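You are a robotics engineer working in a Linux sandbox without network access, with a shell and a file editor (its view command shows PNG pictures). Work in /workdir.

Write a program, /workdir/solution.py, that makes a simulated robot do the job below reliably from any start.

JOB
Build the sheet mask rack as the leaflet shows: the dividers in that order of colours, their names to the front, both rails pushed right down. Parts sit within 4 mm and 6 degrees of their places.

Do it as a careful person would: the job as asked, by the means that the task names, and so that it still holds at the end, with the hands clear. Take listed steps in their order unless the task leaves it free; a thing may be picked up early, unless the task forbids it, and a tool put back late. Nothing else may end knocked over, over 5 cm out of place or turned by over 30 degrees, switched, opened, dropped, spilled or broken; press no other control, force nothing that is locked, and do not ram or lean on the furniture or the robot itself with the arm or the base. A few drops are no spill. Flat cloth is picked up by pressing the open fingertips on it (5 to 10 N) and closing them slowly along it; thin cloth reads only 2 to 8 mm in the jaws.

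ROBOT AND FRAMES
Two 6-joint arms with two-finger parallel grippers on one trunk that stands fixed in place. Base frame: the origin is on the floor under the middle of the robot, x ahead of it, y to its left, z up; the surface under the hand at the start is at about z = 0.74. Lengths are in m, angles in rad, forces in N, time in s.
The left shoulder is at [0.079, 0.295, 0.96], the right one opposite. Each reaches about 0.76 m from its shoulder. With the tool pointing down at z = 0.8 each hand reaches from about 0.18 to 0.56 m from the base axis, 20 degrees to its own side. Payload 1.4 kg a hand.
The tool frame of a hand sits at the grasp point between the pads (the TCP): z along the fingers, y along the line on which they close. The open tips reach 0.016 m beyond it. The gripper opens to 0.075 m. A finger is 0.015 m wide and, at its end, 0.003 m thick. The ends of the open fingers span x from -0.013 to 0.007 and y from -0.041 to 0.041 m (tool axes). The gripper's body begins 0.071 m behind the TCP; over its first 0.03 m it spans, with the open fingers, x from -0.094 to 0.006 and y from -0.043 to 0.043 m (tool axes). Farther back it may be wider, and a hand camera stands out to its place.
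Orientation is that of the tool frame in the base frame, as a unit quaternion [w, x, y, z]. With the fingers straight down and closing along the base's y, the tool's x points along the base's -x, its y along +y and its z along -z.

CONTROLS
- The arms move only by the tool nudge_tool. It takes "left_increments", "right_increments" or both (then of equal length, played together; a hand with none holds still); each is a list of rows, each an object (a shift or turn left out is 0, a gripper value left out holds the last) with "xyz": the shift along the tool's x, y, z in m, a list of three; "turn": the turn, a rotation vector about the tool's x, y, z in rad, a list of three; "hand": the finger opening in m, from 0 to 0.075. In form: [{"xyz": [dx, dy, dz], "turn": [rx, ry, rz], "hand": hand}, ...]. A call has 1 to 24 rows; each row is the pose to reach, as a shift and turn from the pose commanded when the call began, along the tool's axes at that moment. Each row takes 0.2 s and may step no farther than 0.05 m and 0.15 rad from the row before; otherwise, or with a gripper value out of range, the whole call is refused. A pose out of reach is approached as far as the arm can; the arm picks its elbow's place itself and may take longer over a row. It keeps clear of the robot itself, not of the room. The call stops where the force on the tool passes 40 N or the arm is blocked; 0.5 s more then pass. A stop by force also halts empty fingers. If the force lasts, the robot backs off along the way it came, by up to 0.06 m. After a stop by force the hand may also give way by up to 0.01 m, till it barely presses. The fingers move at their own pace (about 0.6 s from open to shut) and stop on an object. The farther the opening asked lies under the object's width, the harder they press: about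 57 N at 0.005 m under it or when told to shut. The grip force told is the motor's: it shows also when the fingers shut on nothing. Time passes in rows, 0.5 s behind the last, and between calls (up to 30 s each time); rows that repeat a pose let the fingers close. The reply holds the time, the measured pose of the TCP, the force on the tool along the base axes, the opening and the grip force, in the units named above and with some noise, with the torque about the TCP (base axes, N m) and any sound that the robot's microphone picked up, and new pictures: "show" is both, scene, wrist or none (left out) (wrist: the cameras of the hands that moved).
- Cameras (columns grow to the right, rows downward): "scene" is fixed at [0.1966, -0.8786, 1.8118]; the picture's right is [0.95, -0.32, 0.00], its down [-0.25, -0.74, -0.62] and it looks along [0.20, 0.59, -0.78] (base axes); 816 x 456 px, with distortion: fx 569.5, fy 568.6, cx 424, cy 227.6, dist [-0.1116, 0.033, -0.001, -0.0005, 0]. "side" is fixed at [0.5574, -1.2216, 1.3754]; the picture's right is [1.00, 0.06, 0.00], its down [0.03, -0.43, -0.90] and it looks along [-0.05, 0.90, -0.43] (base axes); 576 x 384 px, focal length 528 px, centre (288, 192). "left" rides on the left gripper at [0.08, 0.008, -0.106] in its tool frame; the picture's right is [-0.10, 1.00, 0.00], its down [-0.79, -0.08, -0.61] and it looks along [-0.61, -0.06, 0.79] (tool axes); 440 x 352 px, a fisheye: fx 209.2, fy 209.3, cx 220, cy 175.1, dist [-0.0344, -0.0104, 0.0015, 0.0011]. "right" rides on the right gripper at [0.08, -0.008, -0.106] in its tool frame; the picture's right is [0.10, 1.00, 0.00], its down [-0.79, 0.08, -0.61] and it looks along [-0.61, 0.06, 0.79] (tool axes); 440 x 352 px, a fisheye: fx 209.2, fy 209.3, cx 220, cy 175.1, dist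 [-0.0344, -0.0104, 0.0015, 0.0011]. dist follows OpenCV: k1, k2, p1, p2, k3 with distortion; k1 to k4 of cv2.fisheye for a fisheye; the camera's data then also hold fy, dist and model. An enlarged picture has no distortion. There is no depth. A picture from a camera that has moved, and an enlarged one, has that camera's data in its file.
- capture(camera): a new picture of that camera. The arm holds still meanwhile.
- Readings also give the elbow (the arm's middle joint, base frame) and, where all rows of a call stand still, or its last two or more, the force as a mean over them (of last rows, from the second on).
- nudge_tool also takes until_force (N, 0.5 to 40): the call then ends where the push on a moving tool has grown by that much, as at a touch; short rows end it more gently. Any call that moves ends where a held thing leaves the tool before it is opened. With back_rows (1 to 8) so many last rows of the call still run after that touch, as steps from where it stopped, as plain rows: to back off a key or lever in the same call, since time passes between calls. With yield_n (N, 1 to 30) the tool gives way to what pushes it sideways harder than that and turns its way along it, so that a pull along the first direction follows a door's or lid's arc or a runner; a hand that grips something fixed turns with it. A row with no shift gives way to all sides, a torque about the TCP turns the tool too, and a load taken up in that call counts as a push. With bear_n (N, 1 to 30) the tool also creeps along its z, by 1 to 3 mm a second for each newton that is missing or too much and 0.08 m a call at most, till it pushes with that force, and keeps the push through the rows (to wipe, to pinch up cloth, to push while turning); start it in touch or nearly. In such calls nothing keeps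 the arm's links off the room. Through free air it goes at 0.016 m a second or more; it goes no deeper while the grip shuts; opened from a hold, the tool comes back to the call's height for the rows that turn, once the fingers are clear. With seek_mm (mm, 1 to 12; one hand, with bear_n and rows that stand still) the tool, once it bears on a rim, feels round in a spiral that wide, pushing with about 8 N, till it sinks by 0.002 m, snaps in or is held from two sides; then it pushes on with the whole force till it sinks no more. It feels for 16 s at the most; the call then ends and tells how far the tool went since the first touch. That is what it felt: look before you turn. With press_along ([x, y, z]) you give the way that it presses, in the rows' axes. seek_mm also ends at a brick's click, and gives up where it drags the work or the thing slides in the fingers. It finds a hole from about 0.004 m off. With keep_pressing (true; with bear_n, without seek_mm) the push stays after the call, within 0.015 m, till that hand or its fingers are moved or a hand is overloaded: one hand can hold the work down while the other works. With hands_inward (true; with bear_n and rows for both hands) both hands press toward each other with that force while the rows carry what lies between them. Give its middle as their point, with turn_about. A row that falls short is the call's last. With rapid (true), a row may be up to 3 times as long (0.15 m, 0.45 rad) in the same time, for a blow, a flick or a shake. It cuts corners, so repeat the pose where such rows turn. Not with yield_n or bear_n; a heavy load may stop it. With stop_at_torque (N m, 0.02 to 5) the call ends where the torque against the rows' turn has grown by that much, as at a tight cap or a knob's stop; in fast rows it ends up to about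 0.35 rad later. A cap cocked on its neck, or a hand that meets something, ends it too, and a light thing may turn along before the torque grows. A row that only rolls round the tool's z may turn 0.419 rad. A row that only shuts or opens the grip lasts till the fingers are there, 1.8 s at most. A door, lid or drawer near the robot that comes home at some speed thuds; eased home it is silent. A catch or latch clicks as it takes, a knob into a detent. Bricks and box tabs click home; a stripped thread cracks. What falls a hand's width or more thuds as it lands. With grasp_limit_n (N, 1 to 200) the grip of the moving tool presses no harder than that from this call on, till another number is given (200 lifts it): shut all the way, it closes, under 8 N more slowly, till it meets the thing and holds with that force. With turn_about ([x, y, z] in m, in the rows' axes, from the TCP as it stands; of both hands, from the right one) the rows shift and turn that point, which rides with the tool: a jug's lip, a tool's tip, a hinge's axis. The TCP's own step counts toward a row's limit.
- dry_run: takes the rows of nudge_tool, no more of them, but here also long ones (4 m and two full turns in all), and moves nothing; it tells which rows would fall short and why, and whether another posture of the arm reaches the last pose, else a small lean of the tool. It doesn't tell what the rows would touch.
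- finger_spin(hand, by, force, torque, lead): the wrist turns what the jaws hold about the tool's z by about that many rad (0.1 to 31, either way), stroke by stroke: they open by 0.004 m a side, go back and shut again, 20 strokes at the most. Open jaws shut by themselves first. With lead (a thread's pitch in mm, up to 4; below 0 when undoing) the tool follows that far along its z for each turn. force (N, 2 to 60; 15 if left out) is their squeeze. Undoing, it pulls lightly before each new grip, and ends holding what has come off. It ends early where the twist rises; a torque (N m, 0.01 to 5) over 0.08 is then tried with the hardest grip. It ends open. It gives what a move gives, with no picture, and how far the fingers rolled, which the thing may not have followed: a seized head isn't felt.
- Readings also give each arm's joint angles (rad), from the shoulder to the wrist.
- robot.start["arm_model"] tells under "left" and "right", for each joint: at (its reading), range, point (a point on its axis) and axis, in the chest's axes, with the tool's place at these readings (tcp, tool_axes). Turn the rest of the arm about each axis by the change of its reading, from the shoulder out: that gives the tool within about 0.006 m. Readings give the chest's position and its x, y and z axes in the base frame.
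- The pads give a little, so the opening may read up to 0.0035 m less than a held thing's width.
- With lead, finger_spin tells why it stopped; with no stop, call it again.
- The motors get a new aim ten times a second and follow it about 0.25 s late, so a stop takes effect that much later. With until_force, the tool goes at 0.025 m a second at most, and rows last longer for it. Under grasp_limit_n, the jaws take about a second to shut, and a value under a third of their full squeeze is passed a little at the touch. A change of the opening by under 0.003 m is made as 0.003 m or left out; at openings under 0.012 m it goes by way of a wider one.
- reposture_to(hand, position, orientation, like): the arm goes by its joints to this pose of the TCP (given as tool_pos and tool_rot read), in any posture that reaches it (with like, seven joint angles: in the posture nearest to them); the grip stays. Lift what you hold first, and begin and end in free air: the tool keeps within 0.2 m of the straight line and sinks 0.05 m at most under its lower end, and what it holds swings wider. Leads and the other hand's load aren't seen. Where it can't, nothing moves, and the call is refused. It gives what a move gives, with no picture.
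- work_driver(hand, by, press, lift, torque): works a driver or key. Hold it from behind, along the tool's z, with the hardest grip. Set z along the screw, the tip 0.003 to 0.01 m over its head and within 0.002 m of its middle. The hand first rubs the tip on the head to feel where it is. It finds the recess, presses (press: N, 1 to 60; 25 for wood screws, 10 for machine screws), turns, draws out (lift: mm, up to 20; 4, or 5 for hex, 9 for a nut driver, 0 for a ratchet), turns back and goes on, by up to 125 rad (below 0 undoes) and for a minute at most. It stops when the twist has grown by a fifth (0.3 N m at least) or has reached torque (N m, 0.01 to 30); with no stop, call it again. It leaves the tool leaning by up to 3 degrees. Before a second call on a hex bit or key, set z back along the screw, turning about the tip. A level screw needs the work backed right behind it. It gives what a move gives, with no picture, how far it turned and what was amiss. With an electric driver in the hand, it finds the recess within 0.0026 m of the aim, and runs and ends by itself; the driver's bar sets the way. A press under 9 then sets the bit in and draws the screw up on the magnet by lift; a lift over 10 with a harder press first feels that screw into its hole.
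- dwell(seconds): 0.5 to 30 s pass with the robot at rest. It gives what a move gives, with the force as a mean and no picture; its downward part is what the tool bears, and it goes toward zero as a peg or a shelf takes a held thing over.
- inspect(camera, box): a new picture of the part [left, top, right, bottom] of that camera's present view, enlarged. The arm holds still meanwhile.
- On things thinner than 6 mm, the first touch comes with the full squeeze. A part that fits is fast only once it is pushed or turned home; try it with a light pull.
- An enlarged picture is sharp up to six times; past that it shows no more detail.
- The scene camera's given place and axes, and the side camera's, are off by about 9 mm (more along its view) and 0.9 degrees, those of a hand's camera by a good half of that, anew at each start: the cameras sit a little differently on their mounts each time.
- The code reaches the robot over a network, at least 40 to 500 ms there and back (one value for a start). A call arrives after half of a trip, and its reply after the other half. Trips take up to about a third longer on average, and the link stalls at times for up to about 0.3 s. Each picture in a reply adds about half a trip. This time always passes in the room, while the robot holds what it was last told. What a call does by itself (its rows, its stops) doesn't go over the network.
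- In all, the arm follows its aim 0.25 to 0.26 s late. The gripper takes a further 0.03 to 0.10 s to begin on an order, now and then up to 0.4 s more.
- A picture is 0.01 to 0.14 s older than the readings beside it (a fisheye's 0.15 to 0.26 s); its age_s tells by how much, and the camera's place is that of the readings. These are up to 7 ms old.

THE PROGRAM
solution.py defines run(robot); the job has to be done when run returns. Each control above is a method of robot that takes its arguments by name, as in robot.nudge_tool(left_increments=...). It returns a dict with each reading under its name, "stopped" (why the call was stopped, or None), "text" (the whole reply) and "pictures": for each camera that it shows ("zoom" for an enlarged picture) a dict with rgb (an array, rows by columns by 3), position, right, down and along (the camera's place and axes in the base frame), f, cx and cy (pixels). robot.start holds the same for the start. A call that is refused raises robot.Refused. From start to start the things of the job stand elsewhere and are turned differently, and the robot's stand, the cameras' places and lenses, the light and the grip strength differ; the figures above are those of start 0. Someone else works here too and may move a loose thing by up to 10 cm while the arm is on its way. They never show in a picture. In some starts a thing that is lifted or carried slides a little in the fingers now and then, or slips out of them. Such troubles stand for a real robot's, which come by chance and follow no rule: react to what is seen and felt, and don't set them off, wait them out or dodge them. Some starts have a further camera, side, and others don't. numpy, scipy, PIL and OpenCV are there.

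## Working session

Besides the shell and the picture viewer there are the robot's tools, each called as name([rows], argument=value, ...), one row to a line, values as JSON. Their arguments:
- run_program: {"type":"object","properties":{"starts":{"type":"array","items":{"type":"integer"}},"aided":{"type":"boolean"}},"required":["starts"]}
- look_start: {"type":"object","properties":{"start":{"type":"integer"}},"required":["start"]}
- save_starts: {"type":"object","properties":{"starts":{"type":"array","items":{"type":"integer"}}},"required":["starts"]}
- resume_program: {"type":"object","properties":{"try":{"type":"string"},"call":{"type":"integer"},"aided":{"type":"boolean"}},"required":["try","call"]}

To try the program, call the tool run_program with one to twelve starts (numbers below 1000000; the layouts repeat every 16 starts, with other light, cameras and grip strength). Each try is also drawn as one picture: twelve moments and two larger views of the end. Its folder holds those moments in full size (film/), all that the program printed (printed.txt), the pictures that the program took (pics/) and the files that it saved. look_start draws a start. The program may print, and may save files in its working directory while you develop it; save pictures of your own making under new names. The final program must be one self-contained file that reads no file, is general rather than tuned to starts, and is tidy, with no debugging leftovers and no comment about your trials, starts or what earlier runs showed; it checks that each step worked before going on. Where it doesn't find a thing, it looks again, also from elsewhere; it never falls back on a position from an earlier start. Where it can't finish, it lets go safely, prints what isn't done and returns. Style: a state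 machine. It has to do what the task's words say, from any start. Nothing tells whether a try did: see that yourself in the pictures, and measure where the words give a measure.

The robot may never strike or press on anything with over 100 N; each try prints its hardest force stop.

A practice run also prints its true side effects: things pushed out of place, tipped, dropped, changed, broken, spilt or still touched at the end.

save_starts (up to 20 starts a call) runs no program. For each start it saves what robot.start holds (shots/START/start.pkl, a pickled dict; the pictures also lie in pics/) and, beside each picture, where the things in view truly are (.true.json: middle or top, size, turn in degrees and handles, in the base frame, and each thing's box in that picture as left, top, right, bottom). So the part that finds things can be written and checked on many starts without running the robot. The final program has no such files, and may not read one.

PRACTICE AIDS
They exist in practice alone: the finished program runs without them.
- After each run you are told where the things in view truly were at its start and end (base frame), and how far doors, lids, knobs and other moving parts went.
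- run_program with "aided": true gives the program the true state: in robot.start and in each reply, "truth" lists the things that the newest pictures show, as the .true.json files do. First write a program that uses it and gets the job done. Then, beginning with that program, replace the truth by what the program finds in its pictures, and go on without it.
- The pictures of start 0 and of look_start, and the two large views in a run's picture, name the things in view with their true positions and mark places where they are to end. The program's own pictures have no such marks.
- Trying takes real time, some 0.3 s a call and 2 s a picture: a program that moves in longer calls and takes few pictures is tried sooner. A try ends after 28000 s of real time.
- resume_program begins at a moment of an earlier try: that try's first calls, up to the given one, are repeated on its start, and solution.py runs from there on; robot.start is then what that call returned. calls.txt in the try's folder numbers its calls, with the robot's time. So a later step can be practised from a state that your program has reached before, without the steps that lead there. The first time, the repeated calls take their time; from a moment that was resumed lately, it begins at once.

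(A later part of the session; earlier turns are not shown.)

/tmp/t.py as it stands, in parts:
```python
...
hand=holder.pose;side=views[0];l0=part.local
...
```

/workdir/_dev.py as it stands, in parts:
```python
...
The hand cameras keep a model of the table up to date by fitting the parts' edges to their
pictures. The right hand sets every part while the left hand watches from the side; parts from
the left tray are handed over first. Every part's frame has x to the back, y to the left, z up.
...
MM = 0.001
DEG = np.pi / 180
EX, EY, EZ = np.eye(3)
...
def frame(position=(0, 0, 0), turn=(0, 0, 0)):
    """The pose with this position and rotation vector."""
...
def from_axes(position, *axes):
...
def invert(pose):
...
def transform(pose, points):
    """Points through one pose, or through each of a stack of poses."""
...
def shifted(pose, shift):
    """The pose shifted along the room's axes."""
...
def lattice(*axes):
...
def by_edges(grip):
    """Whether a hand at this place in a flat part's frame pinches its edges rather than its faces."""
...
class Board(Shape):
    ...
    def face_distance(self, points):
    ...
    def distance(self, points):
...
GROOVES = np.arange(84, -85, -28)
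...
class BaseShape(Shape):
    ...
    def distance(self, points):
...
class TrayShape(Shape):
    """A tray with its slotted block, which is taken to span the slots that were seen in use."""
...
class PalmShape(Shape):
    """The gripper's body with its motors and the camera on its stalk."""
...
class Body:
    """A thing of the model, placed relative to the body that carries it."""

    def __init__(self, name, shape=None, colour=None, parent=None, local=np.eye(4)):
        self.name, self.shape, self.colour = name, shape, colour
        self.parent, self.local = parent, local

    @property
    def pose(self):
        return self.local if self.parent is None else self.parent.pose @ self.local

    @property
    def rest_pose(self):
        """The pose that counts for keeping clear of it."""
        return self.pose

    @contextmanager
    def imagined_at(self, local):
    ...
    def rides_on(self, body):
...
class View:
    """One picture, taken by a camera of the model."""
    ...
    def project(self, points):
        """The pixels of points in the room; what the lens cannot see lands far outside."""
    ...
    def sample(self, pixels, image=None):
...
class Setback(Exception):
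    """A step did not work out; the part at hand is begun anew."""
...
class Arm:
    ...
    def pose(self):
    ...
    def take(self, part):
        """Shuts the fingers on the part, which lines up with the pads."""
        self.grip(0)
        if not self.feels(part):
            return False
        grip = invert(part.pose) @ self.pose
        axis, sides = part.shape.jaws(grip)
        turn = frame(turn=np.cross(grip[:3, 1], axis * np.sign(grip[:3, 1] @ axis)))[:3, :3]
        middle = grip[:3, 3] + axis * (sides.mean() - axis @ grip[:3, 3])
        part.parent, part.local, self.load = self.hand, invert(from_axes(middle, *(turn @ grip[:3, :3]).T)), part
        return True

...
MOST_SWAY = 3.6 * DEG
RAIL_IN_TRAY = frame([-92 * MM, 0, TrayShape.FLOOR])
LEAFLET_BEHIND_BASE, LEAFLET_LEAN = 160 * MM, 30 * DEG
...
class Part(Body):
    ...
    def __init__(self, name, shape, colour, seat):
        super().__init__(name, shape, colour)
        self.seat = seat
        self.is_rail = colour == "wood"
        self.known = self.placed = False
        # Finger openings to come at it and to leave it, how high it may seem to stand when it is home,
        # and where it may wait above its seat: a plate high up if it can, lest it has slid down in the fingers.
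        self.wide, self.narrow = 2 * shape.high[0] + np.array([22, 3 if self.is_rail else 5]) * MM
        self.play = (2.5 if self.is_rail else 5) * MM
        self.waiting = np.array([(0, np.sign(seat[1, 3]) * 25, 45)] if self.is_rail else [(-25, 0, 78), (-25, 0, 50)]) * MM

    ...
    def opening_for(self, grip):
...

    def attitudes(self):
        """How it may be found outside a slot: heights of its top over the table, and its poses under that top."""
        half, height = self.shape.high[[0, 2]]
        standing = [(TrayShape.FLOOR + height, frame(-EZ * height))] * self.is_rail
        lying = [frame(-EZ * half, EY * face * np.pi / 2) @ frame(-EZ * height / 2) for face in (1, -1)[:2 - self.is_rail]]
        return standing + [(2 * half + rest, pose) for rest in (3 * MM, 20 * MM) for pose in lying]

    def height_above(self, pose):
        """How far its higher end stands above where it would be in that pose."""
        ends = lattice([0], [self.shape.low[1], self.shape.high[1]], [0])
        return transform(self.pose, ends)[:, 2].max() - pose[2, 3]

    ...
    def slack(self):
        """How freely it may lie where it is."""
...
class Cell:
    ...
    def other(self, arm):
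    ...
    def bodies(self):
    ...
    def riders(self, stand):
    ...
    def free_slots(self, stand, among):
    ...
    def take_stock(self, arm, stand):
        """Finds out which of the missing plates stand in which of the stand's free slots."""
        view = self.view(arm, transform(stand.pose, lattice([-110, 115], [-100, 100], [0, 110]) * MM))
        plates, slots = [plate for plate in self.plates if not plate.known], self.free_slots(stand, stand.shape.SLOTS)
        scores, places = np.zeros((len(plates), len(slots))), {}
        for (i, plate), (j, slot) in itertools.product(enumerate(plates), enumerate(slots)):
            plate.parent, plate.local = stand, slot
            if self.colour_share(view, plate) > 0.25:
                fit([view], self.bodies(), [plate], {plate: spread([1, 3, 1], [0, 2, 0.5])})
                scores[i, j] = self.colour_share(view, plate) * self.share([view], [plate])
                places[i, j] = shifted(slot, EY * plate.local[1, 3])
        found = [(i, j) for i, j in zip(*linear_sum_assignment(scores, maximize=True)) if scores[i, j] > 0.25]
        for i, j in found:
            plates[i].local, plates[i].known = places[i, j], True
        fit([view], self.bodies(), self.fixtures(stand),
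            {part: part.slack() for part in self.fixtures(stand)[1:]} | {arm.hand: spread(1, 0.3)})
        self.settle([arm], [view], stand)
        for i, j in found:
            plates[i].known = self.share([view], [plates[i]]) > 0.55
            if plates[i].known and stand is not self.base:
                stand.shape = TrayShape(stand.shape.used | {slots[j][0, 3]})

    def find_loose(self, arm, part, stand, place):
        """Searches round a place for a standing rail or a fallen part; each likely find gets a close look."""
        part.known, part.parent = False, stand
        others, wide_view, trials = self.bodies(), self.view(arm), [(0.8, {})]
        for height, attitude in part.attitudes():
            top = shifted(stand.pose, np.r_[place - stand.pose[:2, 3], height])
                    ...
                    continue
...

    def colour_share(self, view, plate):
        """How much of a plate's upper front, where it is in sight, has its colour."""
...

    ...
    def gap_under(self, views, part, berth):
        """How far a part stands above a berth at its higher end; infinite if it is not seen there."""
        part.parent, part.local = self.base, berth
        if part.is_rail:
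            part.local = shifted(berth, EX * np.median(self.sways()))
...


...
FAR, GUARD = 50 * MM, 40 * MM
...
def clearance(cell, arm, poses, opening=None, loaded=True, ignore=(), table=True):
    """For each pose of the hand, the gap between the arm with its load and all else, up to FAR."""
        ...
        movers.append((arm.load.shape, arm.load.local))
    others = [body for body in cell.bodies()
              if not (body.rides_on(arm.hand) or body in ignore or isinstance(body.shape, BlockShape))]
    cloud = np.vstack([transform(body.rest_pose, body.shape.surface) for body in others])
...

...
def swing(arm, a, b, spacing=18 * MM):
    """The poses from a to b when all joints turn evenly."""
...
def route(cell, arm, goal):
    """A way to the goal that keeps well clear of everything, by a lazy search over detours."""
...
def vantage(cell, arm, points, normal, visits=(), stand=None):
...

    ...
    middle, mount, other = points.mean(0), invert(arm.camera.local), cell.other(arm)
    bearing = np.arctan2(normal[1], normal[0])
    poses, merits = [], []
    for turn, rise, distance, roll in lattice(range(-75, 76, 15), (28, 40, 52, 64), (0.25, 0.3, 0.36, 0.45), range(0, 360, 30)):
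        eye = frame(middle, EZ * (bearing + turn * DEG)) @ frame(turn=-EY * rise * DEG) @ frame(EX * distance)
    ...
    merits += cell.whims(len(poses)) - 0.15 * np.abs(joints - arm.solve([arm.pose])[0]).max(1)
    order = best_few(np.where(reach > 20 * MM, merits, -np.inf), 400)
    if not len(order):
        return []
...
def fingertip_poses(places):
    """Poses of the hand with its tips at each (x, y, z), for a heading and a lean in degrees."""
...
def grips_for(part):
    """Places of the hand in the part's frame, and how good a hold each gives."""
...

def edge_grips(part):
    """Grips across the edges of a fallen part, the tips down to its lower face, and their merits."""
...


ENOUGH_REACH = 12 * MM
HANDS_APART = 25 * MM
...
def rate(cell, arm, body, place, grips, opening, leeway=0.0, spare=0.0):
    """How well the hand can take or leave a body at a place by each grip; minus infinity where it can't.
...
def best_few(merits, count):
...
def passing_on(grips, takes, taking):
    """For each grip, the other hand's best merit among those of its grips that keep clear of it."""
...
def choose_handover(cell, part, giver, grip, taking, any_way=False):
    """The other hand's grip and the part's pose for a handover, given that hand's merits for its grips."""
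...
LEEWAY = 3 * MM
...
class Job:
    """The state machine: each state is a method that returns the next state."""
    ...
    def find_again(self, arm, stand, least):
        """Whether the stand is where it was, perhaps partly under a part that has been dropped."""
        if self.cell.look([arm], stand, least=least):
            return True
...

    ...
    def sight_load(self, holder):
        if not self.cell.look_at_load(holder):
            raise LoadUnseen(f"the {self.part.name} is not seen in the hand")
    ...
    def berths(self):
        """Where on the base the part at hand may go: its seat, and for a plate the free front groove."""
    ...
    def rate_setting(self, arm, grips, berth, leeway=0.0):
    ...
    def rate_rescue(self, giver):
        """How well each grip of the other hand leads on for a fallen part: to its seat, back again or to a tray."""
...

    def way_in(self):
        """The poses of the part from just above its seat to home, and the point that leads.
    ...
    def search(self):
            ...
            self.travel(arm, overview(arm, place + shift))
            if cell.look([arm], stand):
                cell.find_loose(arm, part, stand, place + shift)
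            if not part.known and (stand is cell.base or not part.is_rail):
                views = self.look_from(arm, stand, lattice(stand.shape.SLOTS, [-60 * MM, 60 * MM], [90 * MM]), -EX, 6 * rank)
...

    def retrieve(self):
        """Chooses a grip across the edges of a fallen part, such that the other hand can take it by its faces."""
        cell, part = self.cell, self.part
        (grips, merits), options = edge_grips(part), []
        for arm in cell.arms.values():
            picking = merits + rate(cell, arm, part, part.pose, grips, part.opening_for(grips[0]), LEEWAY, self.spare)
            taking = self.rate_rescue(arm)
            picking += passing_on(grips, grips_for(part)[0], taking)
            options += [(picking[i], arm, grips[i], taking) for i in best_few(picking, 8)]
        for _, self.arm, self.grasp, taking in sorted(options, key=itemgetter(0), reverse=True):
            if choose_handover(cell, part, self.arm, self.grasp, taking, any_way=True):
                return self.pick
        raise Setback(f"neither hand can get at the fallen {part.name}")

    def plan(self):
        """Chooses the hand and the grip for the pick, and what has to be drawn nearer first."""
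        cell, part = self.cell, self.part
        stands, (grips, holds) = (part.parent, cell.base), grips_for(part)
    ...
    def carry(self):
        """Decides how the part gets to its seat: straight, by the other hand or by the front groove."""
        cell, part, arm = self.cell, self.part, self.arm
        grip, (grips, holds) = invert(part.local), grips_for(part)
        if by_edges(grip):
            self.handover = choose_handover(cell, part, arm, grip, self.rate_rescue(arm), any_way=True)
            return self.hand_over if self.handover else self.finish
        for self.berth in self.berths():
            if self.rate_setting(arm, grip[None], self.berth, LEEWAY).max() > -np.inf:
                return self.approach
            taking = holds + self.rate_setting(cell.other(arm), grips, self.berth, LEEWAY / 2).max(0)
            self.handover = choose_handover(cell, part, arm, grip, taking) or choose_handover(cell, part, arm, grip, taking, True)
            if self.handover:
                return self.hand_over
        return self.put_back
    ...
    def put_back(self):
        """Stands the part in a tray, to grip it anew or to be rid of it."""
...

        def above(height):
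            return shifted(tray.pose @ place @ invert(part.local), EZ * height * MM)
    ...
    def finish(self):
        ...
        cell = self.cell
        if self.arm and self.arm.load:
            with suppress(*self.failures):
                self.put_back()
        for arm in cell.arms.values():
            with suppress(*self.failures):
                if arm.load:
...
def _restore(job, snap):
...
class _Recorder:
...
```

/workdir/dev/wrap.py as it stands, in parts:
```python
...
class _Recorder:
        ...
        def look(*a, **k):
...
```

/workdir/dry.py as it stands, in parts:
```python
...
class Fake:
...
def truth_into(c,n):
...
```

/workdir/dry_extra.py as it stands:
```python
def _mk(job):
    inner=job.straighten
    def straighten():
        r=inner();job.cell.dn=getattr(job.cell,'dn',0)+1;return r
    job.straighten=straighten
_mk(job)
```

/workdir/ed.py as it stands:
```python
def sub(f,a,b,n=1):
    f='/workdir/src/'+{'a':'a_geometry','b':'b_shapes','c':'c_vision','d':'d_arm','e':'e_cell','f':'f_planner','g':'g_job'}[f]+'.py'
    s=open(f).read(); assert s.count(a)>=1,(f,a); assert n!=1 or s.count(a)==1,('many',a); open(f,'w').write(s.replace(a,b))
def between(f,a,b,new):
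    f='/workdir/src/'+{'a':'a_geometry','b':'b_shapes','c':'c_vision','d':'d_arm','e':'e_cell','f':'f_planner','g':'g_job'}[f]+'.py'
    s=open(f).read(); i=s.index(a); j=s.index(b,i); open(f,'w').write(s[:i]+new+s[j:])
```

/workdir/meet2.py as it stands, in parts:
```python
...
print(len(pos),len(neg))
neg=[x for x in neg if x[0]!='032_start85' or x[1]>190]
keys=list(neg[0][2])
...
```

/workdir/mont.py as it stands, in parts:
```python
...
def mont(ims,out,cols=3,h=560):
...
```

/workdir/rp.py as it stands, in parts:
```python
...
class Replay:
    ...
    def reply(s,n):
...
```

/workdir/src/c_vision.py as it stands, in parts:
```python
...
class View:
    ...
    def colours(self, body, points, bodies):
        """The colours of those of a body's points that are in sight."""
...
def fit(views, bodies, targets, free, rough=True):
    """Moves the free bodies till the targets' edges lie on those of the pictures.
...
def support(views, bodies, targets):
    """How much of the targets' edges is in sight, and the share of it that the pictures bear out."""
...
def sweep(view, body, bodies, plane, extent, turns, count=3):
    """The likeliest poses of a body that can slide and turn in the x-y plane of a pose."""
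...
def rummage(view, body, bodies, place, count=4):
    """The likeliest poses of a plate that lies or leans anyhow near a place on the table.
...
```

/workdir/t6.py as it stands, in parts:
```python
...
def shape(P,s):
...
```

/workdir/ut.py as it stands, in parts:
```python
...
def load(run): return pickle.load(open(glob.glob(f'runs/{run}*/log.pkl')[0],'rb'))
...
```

View /workdir/v/a.png

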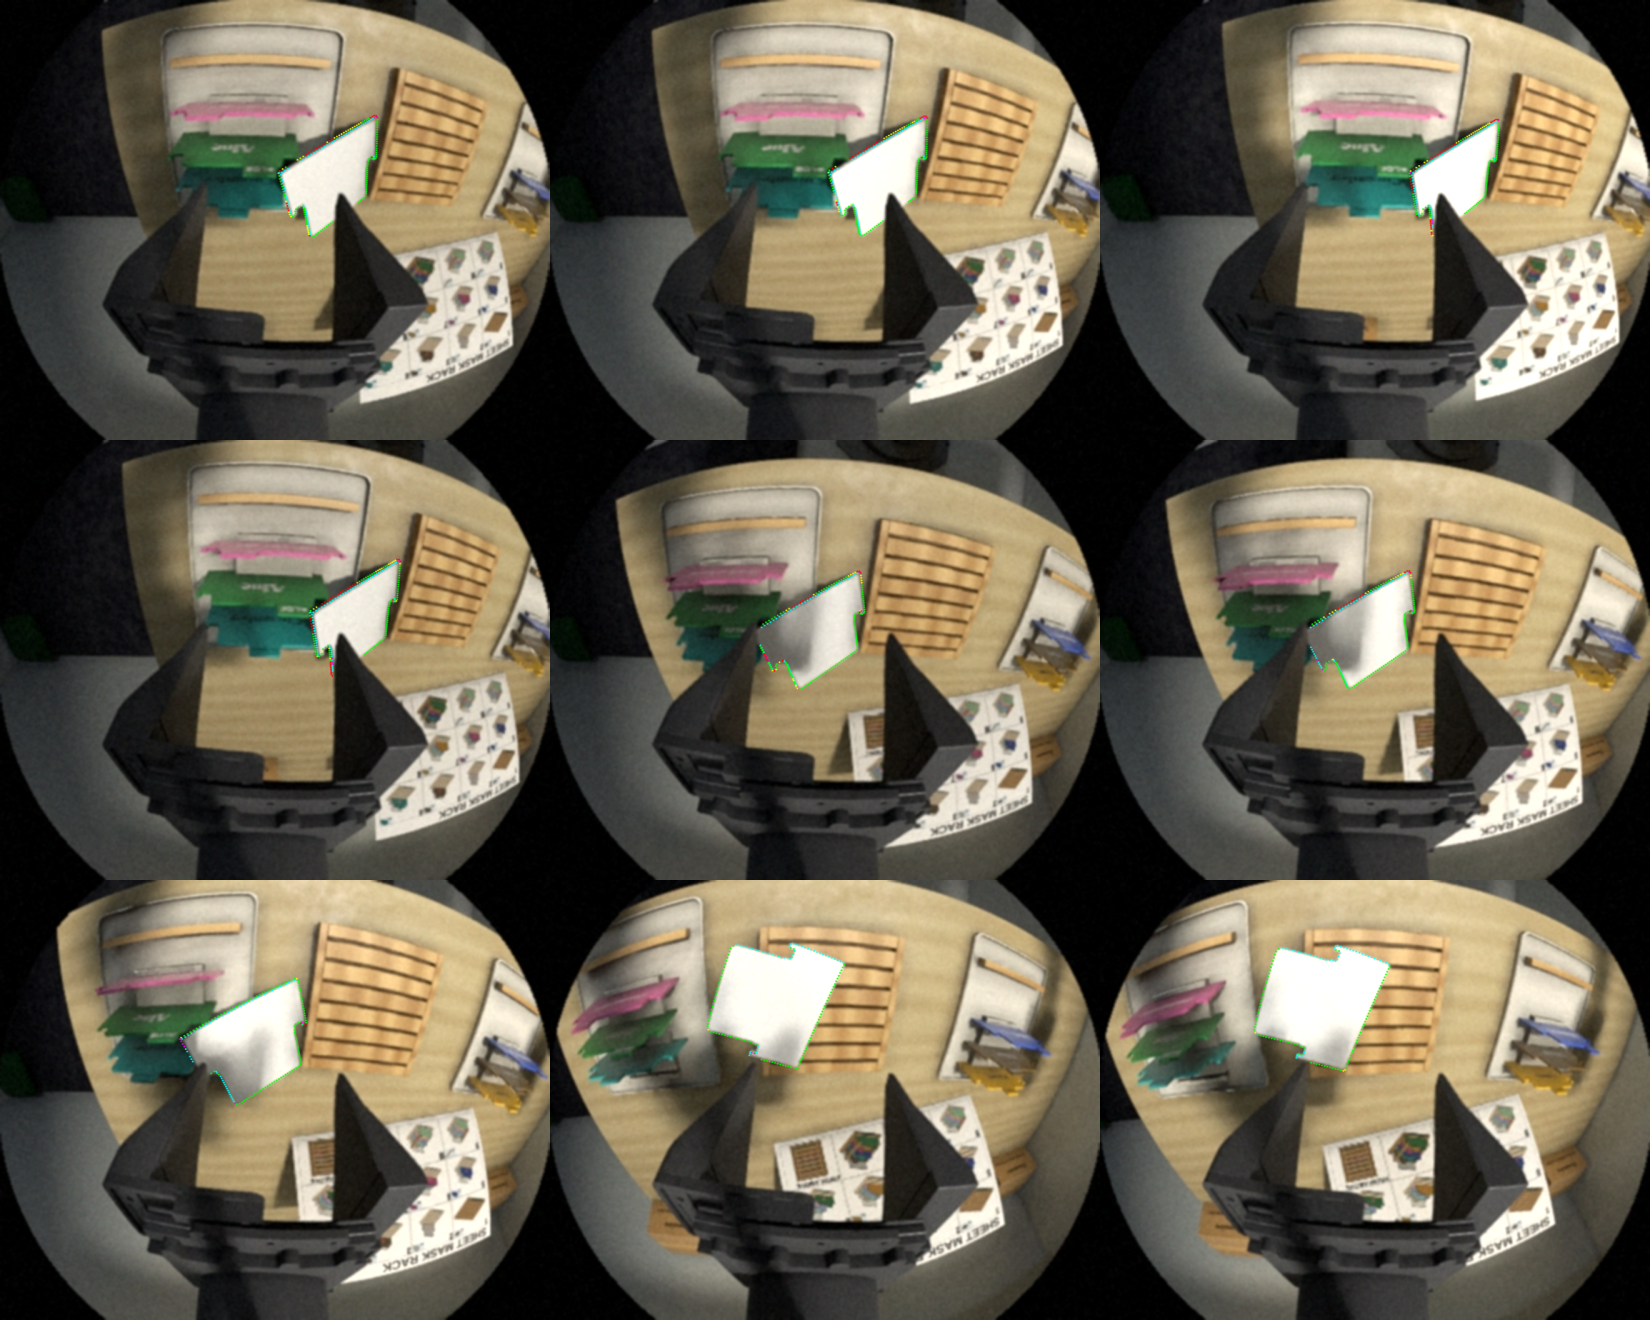

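```bash
cd /workdir && cat > t49.py <<'E'
from rp import *
import _dev,pickle
out=[]
for run in ('032_start8','032_start90','032_start95','032_start98'):
    R=Replay(run);c=R.cell;done=set()
    for i,(n,name,args,snap) in enumerate(R.log['snaps'][:-1]):
        if name not in('cell.look','cell.look_at_load'): continue
        m=R.log['snaps'][i+1];_dev._restore(R.job,m[3])
        if m[0]-n>2: continue
        part=R.job.part
        if part is None or part.is_rail or isinstance(part.parent,Stand): continue
        arm=c.other(R.job.arm)
        for k in range(n+1,m[0]+1):
            nm,kw,r=R.log['calls'][k]
            if nm!='inspect' or kw['camera']!=arm.side: continue
            side=np.sign(transform(invert(part.pose),arm.camera.pose[:3,3])[0])
            if (part.name,side) in done: continue
            done.add((part.name,side))
            v=View(R.reply(k)['pictures']['zoom'],arm.camera)
            g=lattice([side*2],np.arange(80,-80,-1),np.arange(120,0,-1))*MM
            im=v.sample(v.project(transform(part.pose,g)).reshape(160,120,2)).transpose(1,0,2)
            out.append((run,part.name,side,im))
pickle.dump(out,open('v/faces.pkl','wb'))
print([(o[1][:4],o[2]) for o in out])
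mont([np.clip(o[3]*1.5,0,255).astype(np.uint8).copy() for o in out[:28]],'/workdir/v/a.png',7,150)
E
python3 t49.py; cat v/dry_guard.txt | cut -c1-220
```

```text
[('back', np.float64(-1.0)), ('oliv', np.float64(-1.0)), ('cucu', np.float64(-1.0)), ('blue', np.float64(-1.0)), ('pome', np.float64(-1.0)), ('hone', np.float64(-1.0)), ('aloe', np.float64(-1.0)), ('back', np.float64(-1.0)), ('oliv', np.float64(-1.0)), ('cucu', np.float64(-1.0)), ('blue', np.float64(-1.0)), ('pome', np.float64(-1.0)), ('hone', np.float64(-1.0)), ('aloe', np.float64(-1.0)), ('back', np.float64(-1.0)), ('oliv', np.float64(1.0)), ('oliv', np.float64(-1.0)), ('cucu', np.float64(-1.0)), ('blue', np.float64(1.0)), ('blue', np.float64(-1.0)), ('pome', np.float64(-1.0)), ('hone', np.float64(-1.0)), ('aloe', np.float64(-1.0)), ('back', np.float64(-1.0)), ('oliv', np.float64(-1.0)), ('cucu', np.float64(-1.0)), ('blue', np.float64(-1.0)), ('pome', np.float64(-1.0)), ('hone', np.float64(-1.0)), ('aloe', np.float64(-1.0))]
```

View /workdir/v/a.png

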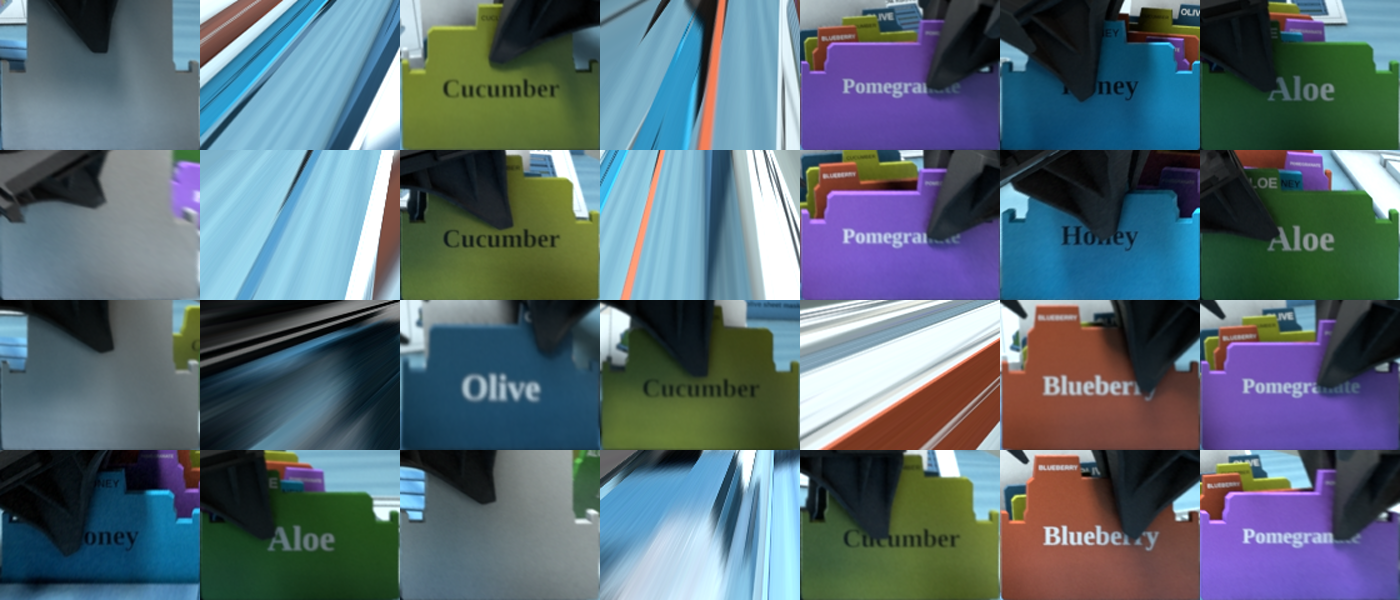

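```bash
cd /workdir && cat v/dry_guard.txt | cut -c1-200; cat > /tmp/e3.py <<'E'
from ed import *
sub('e','''        self.known = self.placed = False
''','''        self.known = self.placed = self.fallen = False
''')
between('e','''    @property
    def fallen(self):''','''    @property
    def loose(self):''','')
between('e','    def attitudes(self):','    def height_above','')
sub('e','''RAIL_IN_TRAY = ''','''# How a dropped rail may lie: the height of its top over the table, and its pose under that top.
RAIL_ATTITUDES = [((rest + 2 * half) * MM, frame(-EZ * half * MM, EY * roll * DEG) @ frame(-EZ * 11.5 * MM))
                  for roll, half in ((90, 6), (0, 11.5), (180, 11.5)) for rest in (3, 20)]
RAIL_IN_TRAY = ''')
sub('e','''            plate.parent, plate.local = stand, slot
''','''            plate.parent, plate.local, plate.fallen = stand, slot, False
''')
sub('e','''        part.parent, part.local = self.base, berth
''','''        part.parent, part.local, part.fallen = self.base, berth, False
''')
sub('d','''        part.parent, part.local, self.load = self.hand, invert(from_axes(middle, *(turn @ grip[:3, :3]).T)), part
''','''        part.parent, part.local = self.hand, invert(from_axes(middle, *(turn @ grip[:3, :3]).T))
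        self.load, part.fallen = part, False
''')
between('e','    def find_loose(','    def colour_share','''    def loose_poses(self, view, part, stand, place):
        """The poses that a picture suggests for a part near a place, each with whether it has fallen there."""
        others, turns = self.bodies(), np.arange(-90, 270, 3) * DEG
        if not part.is_rail:
            yield from ((pose, True) for pose in rummage(view, part, others, place))
            return
        standing = TrayShape.FLOOR + part.shape.high[2], frame(-EZ * part.shape.high[2])
        for fallen, (height, attitude) in enumerate([standing] + RAIL_ATTITUDES):
            top = shifted(stand.pose, np.r_[place - stand.pose[:2, 3], height])
            part.local = invert(stand.pose) @ top @ attitude
            for pose in sweep(view, part, others, top, (0.13, 0.13), turns if fallen else turns[:60], 2 if fallen else 4):
                on_table = not fallen and all(tray.distance(pose[:3, 3]) > 2 * MM for tray in self.trays.values())
                yield shifted(pose, -EZ * TrayShape.FLOOR * on_table), fallen > 0

    def find_loose(self, arm, part, stand, place):
        """Searches round a place for a standing rail or a fallen part; each likely find gets a close look."""
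        part.known, part.parent = False, stand
        others, best = self.bodies(), (0.8, part.local, part.fallen, False)
        for pose, part.fallen in self.loose_poses(self.view(arm), part, stand, place):
            part.local = invert(stand.pose) @ pose
            if min(other.distance(transform(part.pose, part.shape.face)).min() for other in others) < -5 * MM:
                continue
            view = self.view(arm, transform(part.pose, part.shape.surface * 1.3))
            if part.has_name and not self.turn_name_right(view, part):
                continue
            for size in (4, 2, 1) if part.fallen else (1.5,):
                fit([view], others, [part], {part: size * part.slack()})
            seen, share = support([view], others, [part])
            best = max(best, (share * min(seen / 80, 1), part.local, part.fallen, True), key=itemgetter(0))
            if best[0] > 0.9:
                break
        _, part.local, part.fallen, part.known = best

    def turn_name_right(self, view, plate):
        """Turns a divider over in the model unless the face in sight is printed just if it is the front.

        Returns whether enough of that face is in sight to tell.
        """
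        side = np.sign(transform(invert(plate.pose), view.camera.pose[:3, 3])[0])
        strips = [view.colours(plate, lattice([2 * side], heights, range(-28, 29, 2))[:, [0, 2, 1]] * MM, self.bodies())
                  for heights in (range(44, 55, 2), range(14, 31, 3))]
        if min(map(len, strips)) < 80:
            return False
        name, plain = (np.median(np.abs(np.diff(strip, axis=0)).sum(1)) for strip in strips)
        if (name > 2.5 * plain) != (side < 0):
            plate.local = plate.local @ frame(turn=EZ * np.pi)
        return True

''')
sub('e','''        self.is_rail = colour == "wood"
''','''        self.is_rail, self.has_name = colour == "wood", colour not in ("wood", "white")
''')
between('f','def edge_grips(part):','ENOUGH_REACH = ','''def rescue_grips(part):
    """Two families of grips on a fallen part, with their merits.

    One is across its edges, the tips down to its lower face; the other on its faces, from any side.
    """
    up, (half, _, _) = np.sign(part.pose[2, 0]), part.shape.high
    lying = frame([-up * half, 0, part.shape.end_height / 2], EY * up * np.pi / 2)
    spots, leans, tilts = (GROOVES[1:] + 14, [-20, 0, 20], [-12, 0, 12]) if part.is_rail else ([-77, 77], [-10, 0, 10], [0])
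    places = lattice([0], spots, [0.5], [-90, 90], leans, tilts)
    tilted = np.array([frame(EZ * abs(tilt) * 0.4 * MM, EY * tilt * DEG) for tilt in places[:, 5]])
    yield lying @ tilted @ fingertip_poses(places[:, :5]), -np.abs(places[:, 4:]) @ [0.015, 0.15] - (not part.is_rail)
    grips, holds = grips_for(part)
    flipped = frame(EZ * part.shape.high[2], EX * np.pi) @ grips
    free = PalmShape().distance(transform(invert(flipped), part.shape.surface)).min(1) > 10 * MM
    free &= part.is_rail | (part.shape.face_distance(flipped[:, :3, 3]) < -10 * MM)
    yield np.vstack([grips, flipped[free]]), np.r_[holds, holds[free] - 0.5]


''')
between('g','    def retrieve(self):','    def plan(self):','''    def retrieve(self):
        """Chooses a grip on a fallen part such that the other hand can take it over."""
        cell, part, options = self.cell, self.part, []
        takings = {arm: self.rate_rescue(arm) for arm in cell.arms.values()}
        for arm, (grips, merits) in itertools.product(takings, rescue_grips(part)):
            picking = merits + rate(cell, arm, part, part.pose, grips, part.opening_for(grips[0]),
                                    LEEWAY * by_edges(grips[0]), self.spare)
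            picks = best_few(picking, 120)
            if len(picks):
                picking[picks] += passing_on(grips[picks], grips_for(part)[0], takings[arm])
                options += [(picking[picks[i]], arm, grips[picks[i]]) for i in best_few(picking[picks], 8)]
        for _, self.arm, self.grasp in sorted(options, key=itemgetter(0), reverse=True):
            if choose_handover(cell, part, self.arm, self.grasp, takings[self.arm], any_way=True):
                return self.pick
        raise Setback(f"neither hand can get at the fallen {part.name}")

''')
between('g','''        if by_edges(grip):
            self.handover = choose_handover(cell, part, arm, grip, self.rate_rescue''','''            if self.rate_setting(arm, grip[None], self.berth, LEEWAY).max() > -np.inf:''','''        for self.berth in () if by_edges(grip) else self.berths():
''')
sub('g','''                return self.hand_over
        return self.put_back
''','''                return self.hand_over
        if self.tray_place():
            return self.put_back
        self.handover = choose_handover(cell, part, arm, grip, self.rate_rescue(arm), any_way=True)
        if not self.handover:
            raise Setback(f"the {arm.side} hand cannot pass the {part.name} on")
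        return self.hand_over
''')
sub('g','"""Decides how the part gets to its seat: straight, by the other hand or by the front groove."""','"""Decides how the part gets to its seat: straight, by the other hand, by the front groove or by a tray."""')
between('g','''        cell, part, arm = self.cell, self.part, self.arm
        if part.is_rail:
            places = [(tray, RAIL_IN_TRAY''','''        def above(height):''','''        part, arm, (tray, place) = self.part, self.arm, self.tray_place()

''')
sub('g','''    def way_in(self):''','''    def tray_place(self):
        """A tray and a free place in it where the hand can stand the part that it holds, if there is one."""
        cell, part, grip = self.cell, self.part, invert(self.part.local)
        if part.is_rail:
            places = [(tray, RAIL_IN_TRAY @ frame(turn=EZ * turn))
                      for tray in cell.trays.values() if not cell.riders(tray) for turn in (0, np.pi)]
        else:
            places = [(tray, slot) for tray in cell.trays.values() for slot in cell.free_slots(tray, tray.shape.used)]
        merits = [rate(cell, self.arm, part, tray.pose @ place, grip[None], part.narrow, LEEWAY)[0] for tray, place in places]
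        return None if by_edges(grip) or max(merits, default=-np.inf) == -np.inf else places[np.argmax(merits)]

    def way_in(self):''')
sub('g','''        if self.arm and self.arm.load:
            with suppress(*self.failures):
                self.put_back()
''','''        with suppress(*self.failures):
            if self.arm and self.arm.load and self.tray_place():
                self.put_back()
''')
sub('g','''            if cell.look([arm], stand):
                cell.find_loose(arm, part, stand, place + shift)
''','''            cell.look([arm], stand)
            cell.find_loose(arm, part, stand, place + shift)
''')
E
python3 /tmp/e3.py && cat > t50.py <<'E'
import pickle,numpy as np
out=pickle.load(open('v/faces.pkl','rb'))
res=[]
for run,name,side,im in out:
    st=[im[120-np.array(h)][:,52:109:2].reshape(-1,3) for h in (range(44,55,2),range(14,31,3))]
    d=[np.abs(np.diff(s,axis=0)).sum(1) for s in st]
    res.append('%s %.1f/%.1f'%(name[:4],np.median(d[0])/np.median(d[1]),np.percentile(d[0],75)/np.percentile(d[1],75)))
print(res)
E
python3 t50.py; grep -n "fallen" dev/wrap.py dry*.py | head
```

```text
['back 1.5/1.7', 'oliv 1.1/0.9', 'cucu 35.2/44.3', 'blue 0.8/1.0', 'pome 22.6/29.8', 'hone 9.5/17.0', 'aloe 21.3/35.6', 'back 1.0/1.0', 'oliv 1.2/1.4', 'cucu 15.9/19.3', 'blue 0.9/1.1', 'pome 18.4/22.3', 'hone 12.1/15.3', 'aloe 21.9/31.4', 'back 1.0/0.8', 'oliv 0.9/0.8', 'oliv 73.8/63.7', 'cucu 12.5/14.2', 'blue 3.5/6.9', 'blue 46.9/60.0', 'pome 26.1/30.1', 'hone 7.6/9.3', 'aloe 27.1/37.8', 'back 1.1/1.1', 'oliv 2.0/3.2', 'cucu 16.8/18.5', 'blue 30.5/40.5', 'pome 22.0/20.3', 'hone 4.5/9.9', 'aloe 23.4/28.8']
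dryfall.py:1:"""python3 dryfall.py PARTINDEX SEED layouts..: planning-only test of picking up a fallen part"""
```

```bash
cd /workdir && python3 - <<'E'
from ed import *
sub('e','''        name, plain = (np.median(np.abs(np.diff(strip, axis=0)).sum(1)) for strip in strips)
        if (name > 2.5 * plain) != (side < 0):''','''        name, plain = (np.percentile(np.abs(np.diff(strip, axis=0)).sum(1), 75) for strip in strips)
        if (name > 3 * plain) != (side < 0):''')
E
cat drysum.sh; ps aux | grep dry | head -5 | cut -c1-150; sleep 240; cat v/dry_guard.txt | cut -c1-250
```

```text
#!/bin/bash
cd /workdir; python3 dry.py >/dev/null
a=("$@"); h=$(( (${#a[@]}+1)/2 ))
(OMP_NUM_THREADS=1 OPENBLAS_NUM_THREADS=1 python3 dry.py ${a[@]:0:$h} > /tmp/d1.txt 2>&1 & sleep 1; OMP_NUM_THREADS=1 OPENBLAS_NUM_THREADS=1 python3 dry.py ${a[@]:$h} > /tmp/d2.txt 2>&1; wait)
cat /tmp/d1.txt /tmp/d2.txt | grep -E "===|PICK|ALIGN|HAND_OVER|DRAW|FINISH|STRAIGHT|^[a-zA-Z_ ]+:|!!|Error" | awk '/===/{printf "\n%s ",$3;next} /PICK/{printf "| %s%s %s>",substr($5,1,3),substr($6,1,1),substr($7,1,1);next} /HAND_OVER/{printf "x";next} /ALIGN/{printf "%s ",substr($7,1,1);next} /DRAW/{$1=$2=$3=$4=$5=$6=$7="";printf "%s",$0;next} /STRAIGHT/{printf " S ";next} /FINISH/{printf " %s %s",$2,$3;next} {printf " ** %s",$0}' | tr -s ' '; echo
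agent    13138  0.0  0.1   5260  4212 ?        S    23:22   0:00 /bin/bash ./drysum.sh 0 2 4 6 7 8 12 13 14 15
agent    13143  0.0  0.0   5260  2188 ?        S    23:22   0:00 /bin/bash ./drysum.sh 0 2 4 6 7 8 12 13 14 15
agent    13222  0.0  0.0   4320  2680 ?        S    23:27   0:00 grep dry

0 | bacp r>r | bacp r>r | olid l>xr | cucd r>r | blud r>r | pomd r>r | hond l>l | alod r>r S | lefr r>r | rigr r>r S t625 cpu52
2 {'base': 17}| bacp r>r | bacp r>r | olid l>xr | cucd r>r | blud r>r | pomd r>r | hond l>l | alod r>r S | lefr r>r | rigr r>r S t647 cpu102
4 {'right tray': 29}| bacp r>r | bacp r>r | olid l>xr | cucd r>r | blud l>xr | pomd r>r | hond l>l | alod r>r S | lefr r>r | rigr r>r S t665 cpu154
6 {'right tray': 60, 'base': 17}| bacp r>r | bacp r>r | olid l>xr | cucd r>r | blud l>xr | pomd r>r {'left tray': 40}| hond l>l | alod r>r S | lefr l>l | rigr r>r S t716 cpu219
7 {'base': 17}| bacp r>r | bacp r>r | olid l>xr | cucd r>r | blud r>r | pomd r>r {'left tray': 29}| hond l>l | alod r>r S | lefr r>r | rigr r>r S t660 cpu271
8 {'right tray': 17, 'base': 17}| bacp r>r | bacp r>r | olid l>xr | cucd r>r | blud l>xr | pomd r>r | hond l>l | alod r>r S | lefr l>l | rigr r>r S t656 cpu51
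12 {'right tray': 17, 'base': 29}| bacp r>r | bacp r>r ** !! out of reach right -0.0014358998444539625 ** !! out of reach right -0.0014358998444539625 ** !! out of reach right -0.0014358998444539625 ** !! out of reach right -0.0014358998444539625 ** 
13 | bacp r>r | olid l>xr | cucd r>r | blud l>l | pomd r>r | hond l>l | alod r> ** approach: the left arm has no free way ** approach: the left arm has no free way ** approach: the left arm has no free way ** approach: the left arm has no free way **
14 {'right tray': 29}| bacp r>r | bacp r>r | olid l>xr | cucd r>r | blud l>xr | pomd r>r {'left tray': 29}| hond l>l | alod r>r S | lefr l>l | rigr r>r S t671 cpu217
15 {'right tray': 40}| bacp r>r | bacp r>r | olid l>xr | cucd r>r | blud l>xr | pomd r>r | hond l>xr | alod r>r S | lefr r>r | rigr r>r S t660 cpu272
```

```bash
cd /workdir && awk '/=== start 13/{f=1} /=== start 14/{f=0} f' /tmp/d2.txt | grep -v "look" | cut -c1-150 | sed -n '/PICK aloe/,$p' | head -30; awk '/=== start 12/{f=1} /=== start 13/{f=0} f' /tmp/d2.txt | grep -v "look" | cut -c1-150 | head -34 | tail -22; sed -n '/260 /,+12p' runs/032_start77/trace.txt | cut -c1-150 | head -0; grep -B7 "call 260" runs/032_start77/trace.txt | cut -c1-130
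```

```text
132 t346 cpu136 PICK aloe divider right y+30 z66 h-1 l-30
141 t371 cpu137 CARRY aloe divider right y+30 z66 h-1 l-30
141 t371 cpu137 APPROACH aloe divider right y+30 z66 h-1 l-30
approach: the left arm has no free way
143 t378 cpu140 RECOVER aloe divider right y+30 z66 h-1 l-30
145 t385 cpu141 SURVEY aloe divider right y+30 z66 h-1 l-30
150 t401 cpu142 CARRY aloe divider right y+30 z66 h-1 l-30
150 t401 cpu142 APPROACH aloe divider right y+30 z66 h-1 l-30
approach: the left arm has no free way
152 t408 cpu144 RECOVER aloe divider right y+30 z66 h-1 l-30
154 t415 cpu145 SURVEY aloe divider right y+30 z66 h-1 l-30
158 t430 cpu145 CARRY aloe divider right y+30 z66 h-1 l-30
158 t430 cpu145 APPROACH aloe divider right y+30 z66 h-1 l-30
approach: the left arm has no free way
160 t437 cpu147 RECOVER aloe divider right y+30 z66 h-1 l-30
162 t444 cpu148 SURVEY aloe divider right y+30 z66 h-1 l-30
166 t460 cpu149 CARRY aloe divider right y+30 z66 h-1 l-30
166 t460 cpu149 APPROACH aloe divider right y+30 z66 h-1 l-30
approach: the left arm has no free way
168 t467 cpu151 RECOVER aloe divider right y+30 z66 h-1 l-30
170 t474 cpu152 SURVEY aloe divider right y+30 z66 h-1 l-30
174 t489 cpu152 CARRY aloe divider right y+30 z66 h-1 l-30
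174 t489 cpu152 APPROACH aloe divider right y+30 z66 h-1 l-30
approach: the left arm has no free way
dev: gave up
 43 t111 cpu60 VERIFY back plate right 
 44 t112 cpu60 NEXT_PART back plate right 
 44 t112 cpu60 PLAN back plate right 
 44 t112 cpu61 PICK back plate right y+0 z106 h+1 l-30
 53 t134 cpu62 CARRY back plate right y-0 z106 h+1 l-30
 53 t134 cpu62 APPROACH back plate right y-0 z106 h+1 l-30
 55 t141 cpu63 ALIGN back plate right y-0 z106 h+1 l-30
 56 t143 cpu63 INSERT back plate right y-0 z106 h+1 l-30
 57 t148 cpu63 RELEASE back plate right y-0 z106 h+1 l-30
   !! out of reach right -0.0014358998444539625
   !! out of reach right -0.0014358998444539625
 61 t154 cpu63 VERIFY back plate right 
   !! out of reach right -0.0014358998444539625
   !! out of reach right -0.0014358998444539625
   !! out of reach right -0.0014358998444539625
 62 t156 cpu63 NEXT_PART back plate right 
 62 t156 cpu63 PLAN olive divider right 
 62 t156 cpu64 PICK olive divider left y+30 z56 h-1 l-45
 71 t174 cpu65 CARRY olive divider left y+30 z56 h-1 l-45
 71 t174 cpu66 HAND_OVER olive divider left y+30 z56 h-1 l-45
 80 t197 cpu68 CARRY olive divider right y-45 z46 h+1 l-30
 80 t197 cpu68 APPROACH olive divider right y-45 z46 h+1 l-30
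244 t444 cpu114 PLAN honey divider right 
244 t444 cpu115 PICK honey divider left y+0 z66 h+1 l+15
      247 look ok Ltray 1.9/0.1 Lhand 1.3/0.3 [l 376 0.89]
      249 look ok Ltray 0.8/0.1 Lhand 0.2/0.0 [l 373 0.87]
      251 look ok Ltray 1.3/0.2 Lhand 0.5/0.3 [l 327 0.85]
256 t472 cpu118 CARRY honey divider left y-1 z67 h+1 l+15
256 t472 cpu118 APPROACH honey divider left y-1 z67 h+1 l+15
   call 260   (['right hand out of reach, approached as far as the arm can'], 'row 11 (row 11: the arm would meet the other arm; s
```

```bash
cd /workdir && cat dry.py | cut -c1-220
```

```text
"""runs the job on a perfect, blind stand-in robot: tests the planning only. python3 dry.py starts..."""
import glob,sys,time
_s=''.join(open(f).read() for f in sorted(glob.glob('/workdir/src/*.py')))+open('/workdir/dev/wrap.py').read()
import os as _os;_t='/workdir/_dev.%d'%_os.getpid();open(_t,'w').write(_s+"\n_STOP_AFTER=''\n_RESUME=None\n");_os.replace(_t,'/workdir/_dev.py')
import _dev
from _dev import *
import kin
class Fake:
    class Refused(Exception): pass
    def __init__(s,n):
        s.start=kin.start(n);s.r={k:v for k,v in s.start.items() if k!='pictures'};s.r['stopped']=None;s.minimum=(1,'')
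    def nudge_tool(s,**k):
        for side in('left','right'):
            rows=k.get(side+'_increments')
            if not rows: continue
            assert len(rows)<=24
            arm=s.job.cell.arms[side];P=arm.read;last=np.zeros(6)
            for r in rows:
                st=np.r_[r.get('xyz',[0,0,0]),r.get('turn',[0,0,0])]
                d=difference(moved(P,last),moved(P,st));assert np.linalg.norm(d[:3])<.05 and np.linalg.norm(d[3:])<.15,d
                last=st
                reach=arm.kinematics.inverse(moved(P,st)[None])[1][0]
                if reach<0: print('   !! out of reach',side,reach)
                if 'hand' in r: s.r[side+'_grip_width']=max(r['hand'],0 if s.job.part is None or s.empty() else np.ptp(s.job.part.shape.jaws(invert(s.job.part.pose)@P)[1])-.0006)
            P=moved(P,last);q=Rotation.from_matrix(P[:3,:3]).as_quat()
            s.r[side+'_tool_pos']=P[:3,3].tolist();s.r[side+'_tool_rot']=[q[3],*q[:3]]
            s.r['t']+=.2*len(rows)+.7
            if k.get('until_force') and arm.load and s.job.watcher:
                seat=s.job.releases(s.job.berth)[0][2,3];low=(P@arm.load.local)[2,3]
                if low<seat: s.r[side+'_tool_pos'][2]+=seat-low
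        return dict(s.r)
    def empty(s): return False
def truth_into(c,n):
    T=kin.truth(n)
    def pl(t,z): return frame([*t['centre'][:2],z],EZ*np.radians(t['yaw']+90))
    P={'base':pl(T['grooved base'],TABLE)}
    for sd,k,x in (('left','olive divider',60),('right','aloe divider',15)):
        P[sd+' tray']=pl(T[k],TABLE)@frame(EX*-x*MM)
    def locate(arm,stand,least,pinned=False):
        if stand not in c.stands: stand.local=P[stand.name];c.stands.append(stand)
        if c.leaflet_foot>9: c.leaflet_foot=c.base.pose[0,3]+LEAFLET_BEHIND_BASE
        return True
    def take_stock(arm,stand):
        r=c.rails[arm.side]
        if r.known: return
        r.parent=c.trays[arm.side];r.local=RAIL_IN_TRAY;r.known=True
        for p,(sd,x) in zip(c.plates,(('right',105),('left',60),('right',60),('left',15),('right',-30),('left',105),('right',15))):
            if sd==arm.side: p.parent=c.trays[sd];p.local=frame([x*MM,0,TrayShape.FLOOR]);p.known=True;p.parent.shape=TrayShape(p.parent.shape.used|{x*MM})
    c.find_loose=lambda *a:None;c.locate=locate;c.take_stock=take_stock;c.calibrate=lambda a:True;c.look=lambda *a,**k:[1];c.look_at_load=lambda *a,**k:True
    def gu(v,p,b): p.local=b;return 0
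    c.sways=lambda:np.array([3,0,-3*(getattr(c,'dn',0)<1),0,0,3,0])*MM+3*MM*(all(p.placed for p in c.parts) and getattr(c,'dn',0)<2)
    c.gap_under=gu;_dev.support=lambda *a:(100,1)
if __name__=='__main__':
    _dev._LOOKS=[]
    for n in map(int,sys.argv[1:]):
        print('=== start',n);f=Fake(n);rec=_dev._Recorder(f);job=f.job=Job(rec);truth_into(job.cell,n);_dev._instrument(job,rec)
        exec(open('/workdir/dry_extra.py').read())
        job.run()
```

```bash
cd /workdir && cat > t51.py <<'E'
import dry,_dev,pickle,sys
from dry import *
_dev._LOOKS=[]
f=Fake(13);rec=_dev._Recorder(f);job=f.job=Job(rec);truth_into(job.cell,13);cell=job.cell
tr=job.travel
def travel(arm,*goals):
    try: return tr(arm,*goals)
    except Setback:
        print('n',len(goals),'from',np.round(arm.pose[:3,3],3),clearance(cell,arm,[arm.pose]),'other',np.round(cell.other(arm).pose[:3,3],3))
        for i,g in enumerate(goals[:60:3]):
            d=swing(arm,arm.pose,g)
            print(i*3,np.round(g[:3,3],2),np.round(g[:3,2],1),'gap %.0f'%(1e3*clearance(cell,arm,[g])[0]),'direct %.0f'%(1e3*clearance(cell,arm,d).min()),route(cell,arm,g) is not None)
        sys.exit()
job.travel=travel
job.run()
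E
python3 t51.py
```

```text
n 0 from [0.31 0.36 0.98] [0.05] other [ 0.233 -0.138  0.891]
```

```bash
cd /workdir && python3 - <<'E'
from ed import *
between('f','''    order = best_few(np.where(reach > 20 * MM, merits, -np.inf), 400)
''','''    others = [body for body in cell.bodies()
              if not body.rides_on(arm.hand) and body.distance(middle) > 0]''','''    ranked, order = best_few(np.where(reach > 20 * MM, merits, -np.inf), len(poses)), np.zeros(0, int)
    while len(ranked) and len(order) < 30:
        some, ranked, gaps = ranked[:400], ranked[400:], FAR
        for visit in (other.pose, *visits):
            with other.hand.imagined_at(visit):
                gaps = np.minimum(gaps, clearance(cell, arm, poses[some]))
        merits[some] -= 7 * (1 - gaps / FAR)
        order = np.r_[order, some[gaps > 15 * MM]]
    order = order[best_few(merits[order], 60)]
''')
sub('f','''lattice(range(-75, 76, 15), (28, 40, 52, 64), (0.25, 0.3, 0.36, 0.45), range(0, 360, 30)):''','''lattice(turns, (28, 40, 52, 64), (0.25, 0.3, 0.36, 0.45), range(0, 360, 30)):''')
sub('f','''    bearing = np.arctan2(normal[1], normal[0])
''','''    bearing, turns = np.arctan2(normal[1], normal[0]), [-150, -120, *range(-75, 76, 15), 120, 150]
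''')
E
cat > t52.py <<'E'
import dry,_dev,pickle,sys
from dry import *
_dev._LOOKS=[]
n=int(sys.argv[1])
f=Fake(n);rec=_dev._Recorder(f);job=f.job=Job(rec);truth_into(job.cell,n);cell=job.cell
va=_dev.vantage
def vantage(cell,arm,points,normal,*a):
    p=va(cell,arm,points,normal,*a)
    if p:
        e=(p[0]@arm.camera.local)[:3,3]-points.mean(0)
        print(job.part and job.part.name[:5],arm.side[0],len(p),'turn %.0f rise %.0f d %.2f gap %.0f'%((np.degrees(np.arctan2(e[1],e[0])-np.arctan2(normal[1],normal[0]))+180)%360-180,np.degrees(np.arcsin(e[2]/np.linalg.norm(e))),np.linalg.norm(e),1e3*clearance(cell,arm,p[:1])[0]))
    else: print('none')
    return p
_dev.vantage=vantage
job.run()
E
python3 t52.py 13
```

```text
back  l 60 turn -30 rise 28 d 0.30 gap 50
olive r 60 turn 45 rise 40 d 0.30 gap 50
olive l 60 turn -15 rise 40 d 0.30 gap 50
cucum l 35 turn -45 rise 40 d 0.45 gap 50
blueb r 60 turn 0 rise 40 d 0.36 gap 50
pomeg l 60 turn -30 rise 40 d 0.30 gap 50
honey r 39 turn 45 rise 40 d 0.36 gap 43
aloe  l 1 turn -75 rise 28 d 0.45 gap 15
left  l 42 turn -30 rise 28 d 0.36 gap 50
right l 60 turn -75 rise 40 d 0.36 gap 50
None l 60 turn -15 rise 40 d 0.25 gap 50
None r 60 turn 15 rise 40 d 0.25 gap 50
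The rack is built, but it still leans.
```

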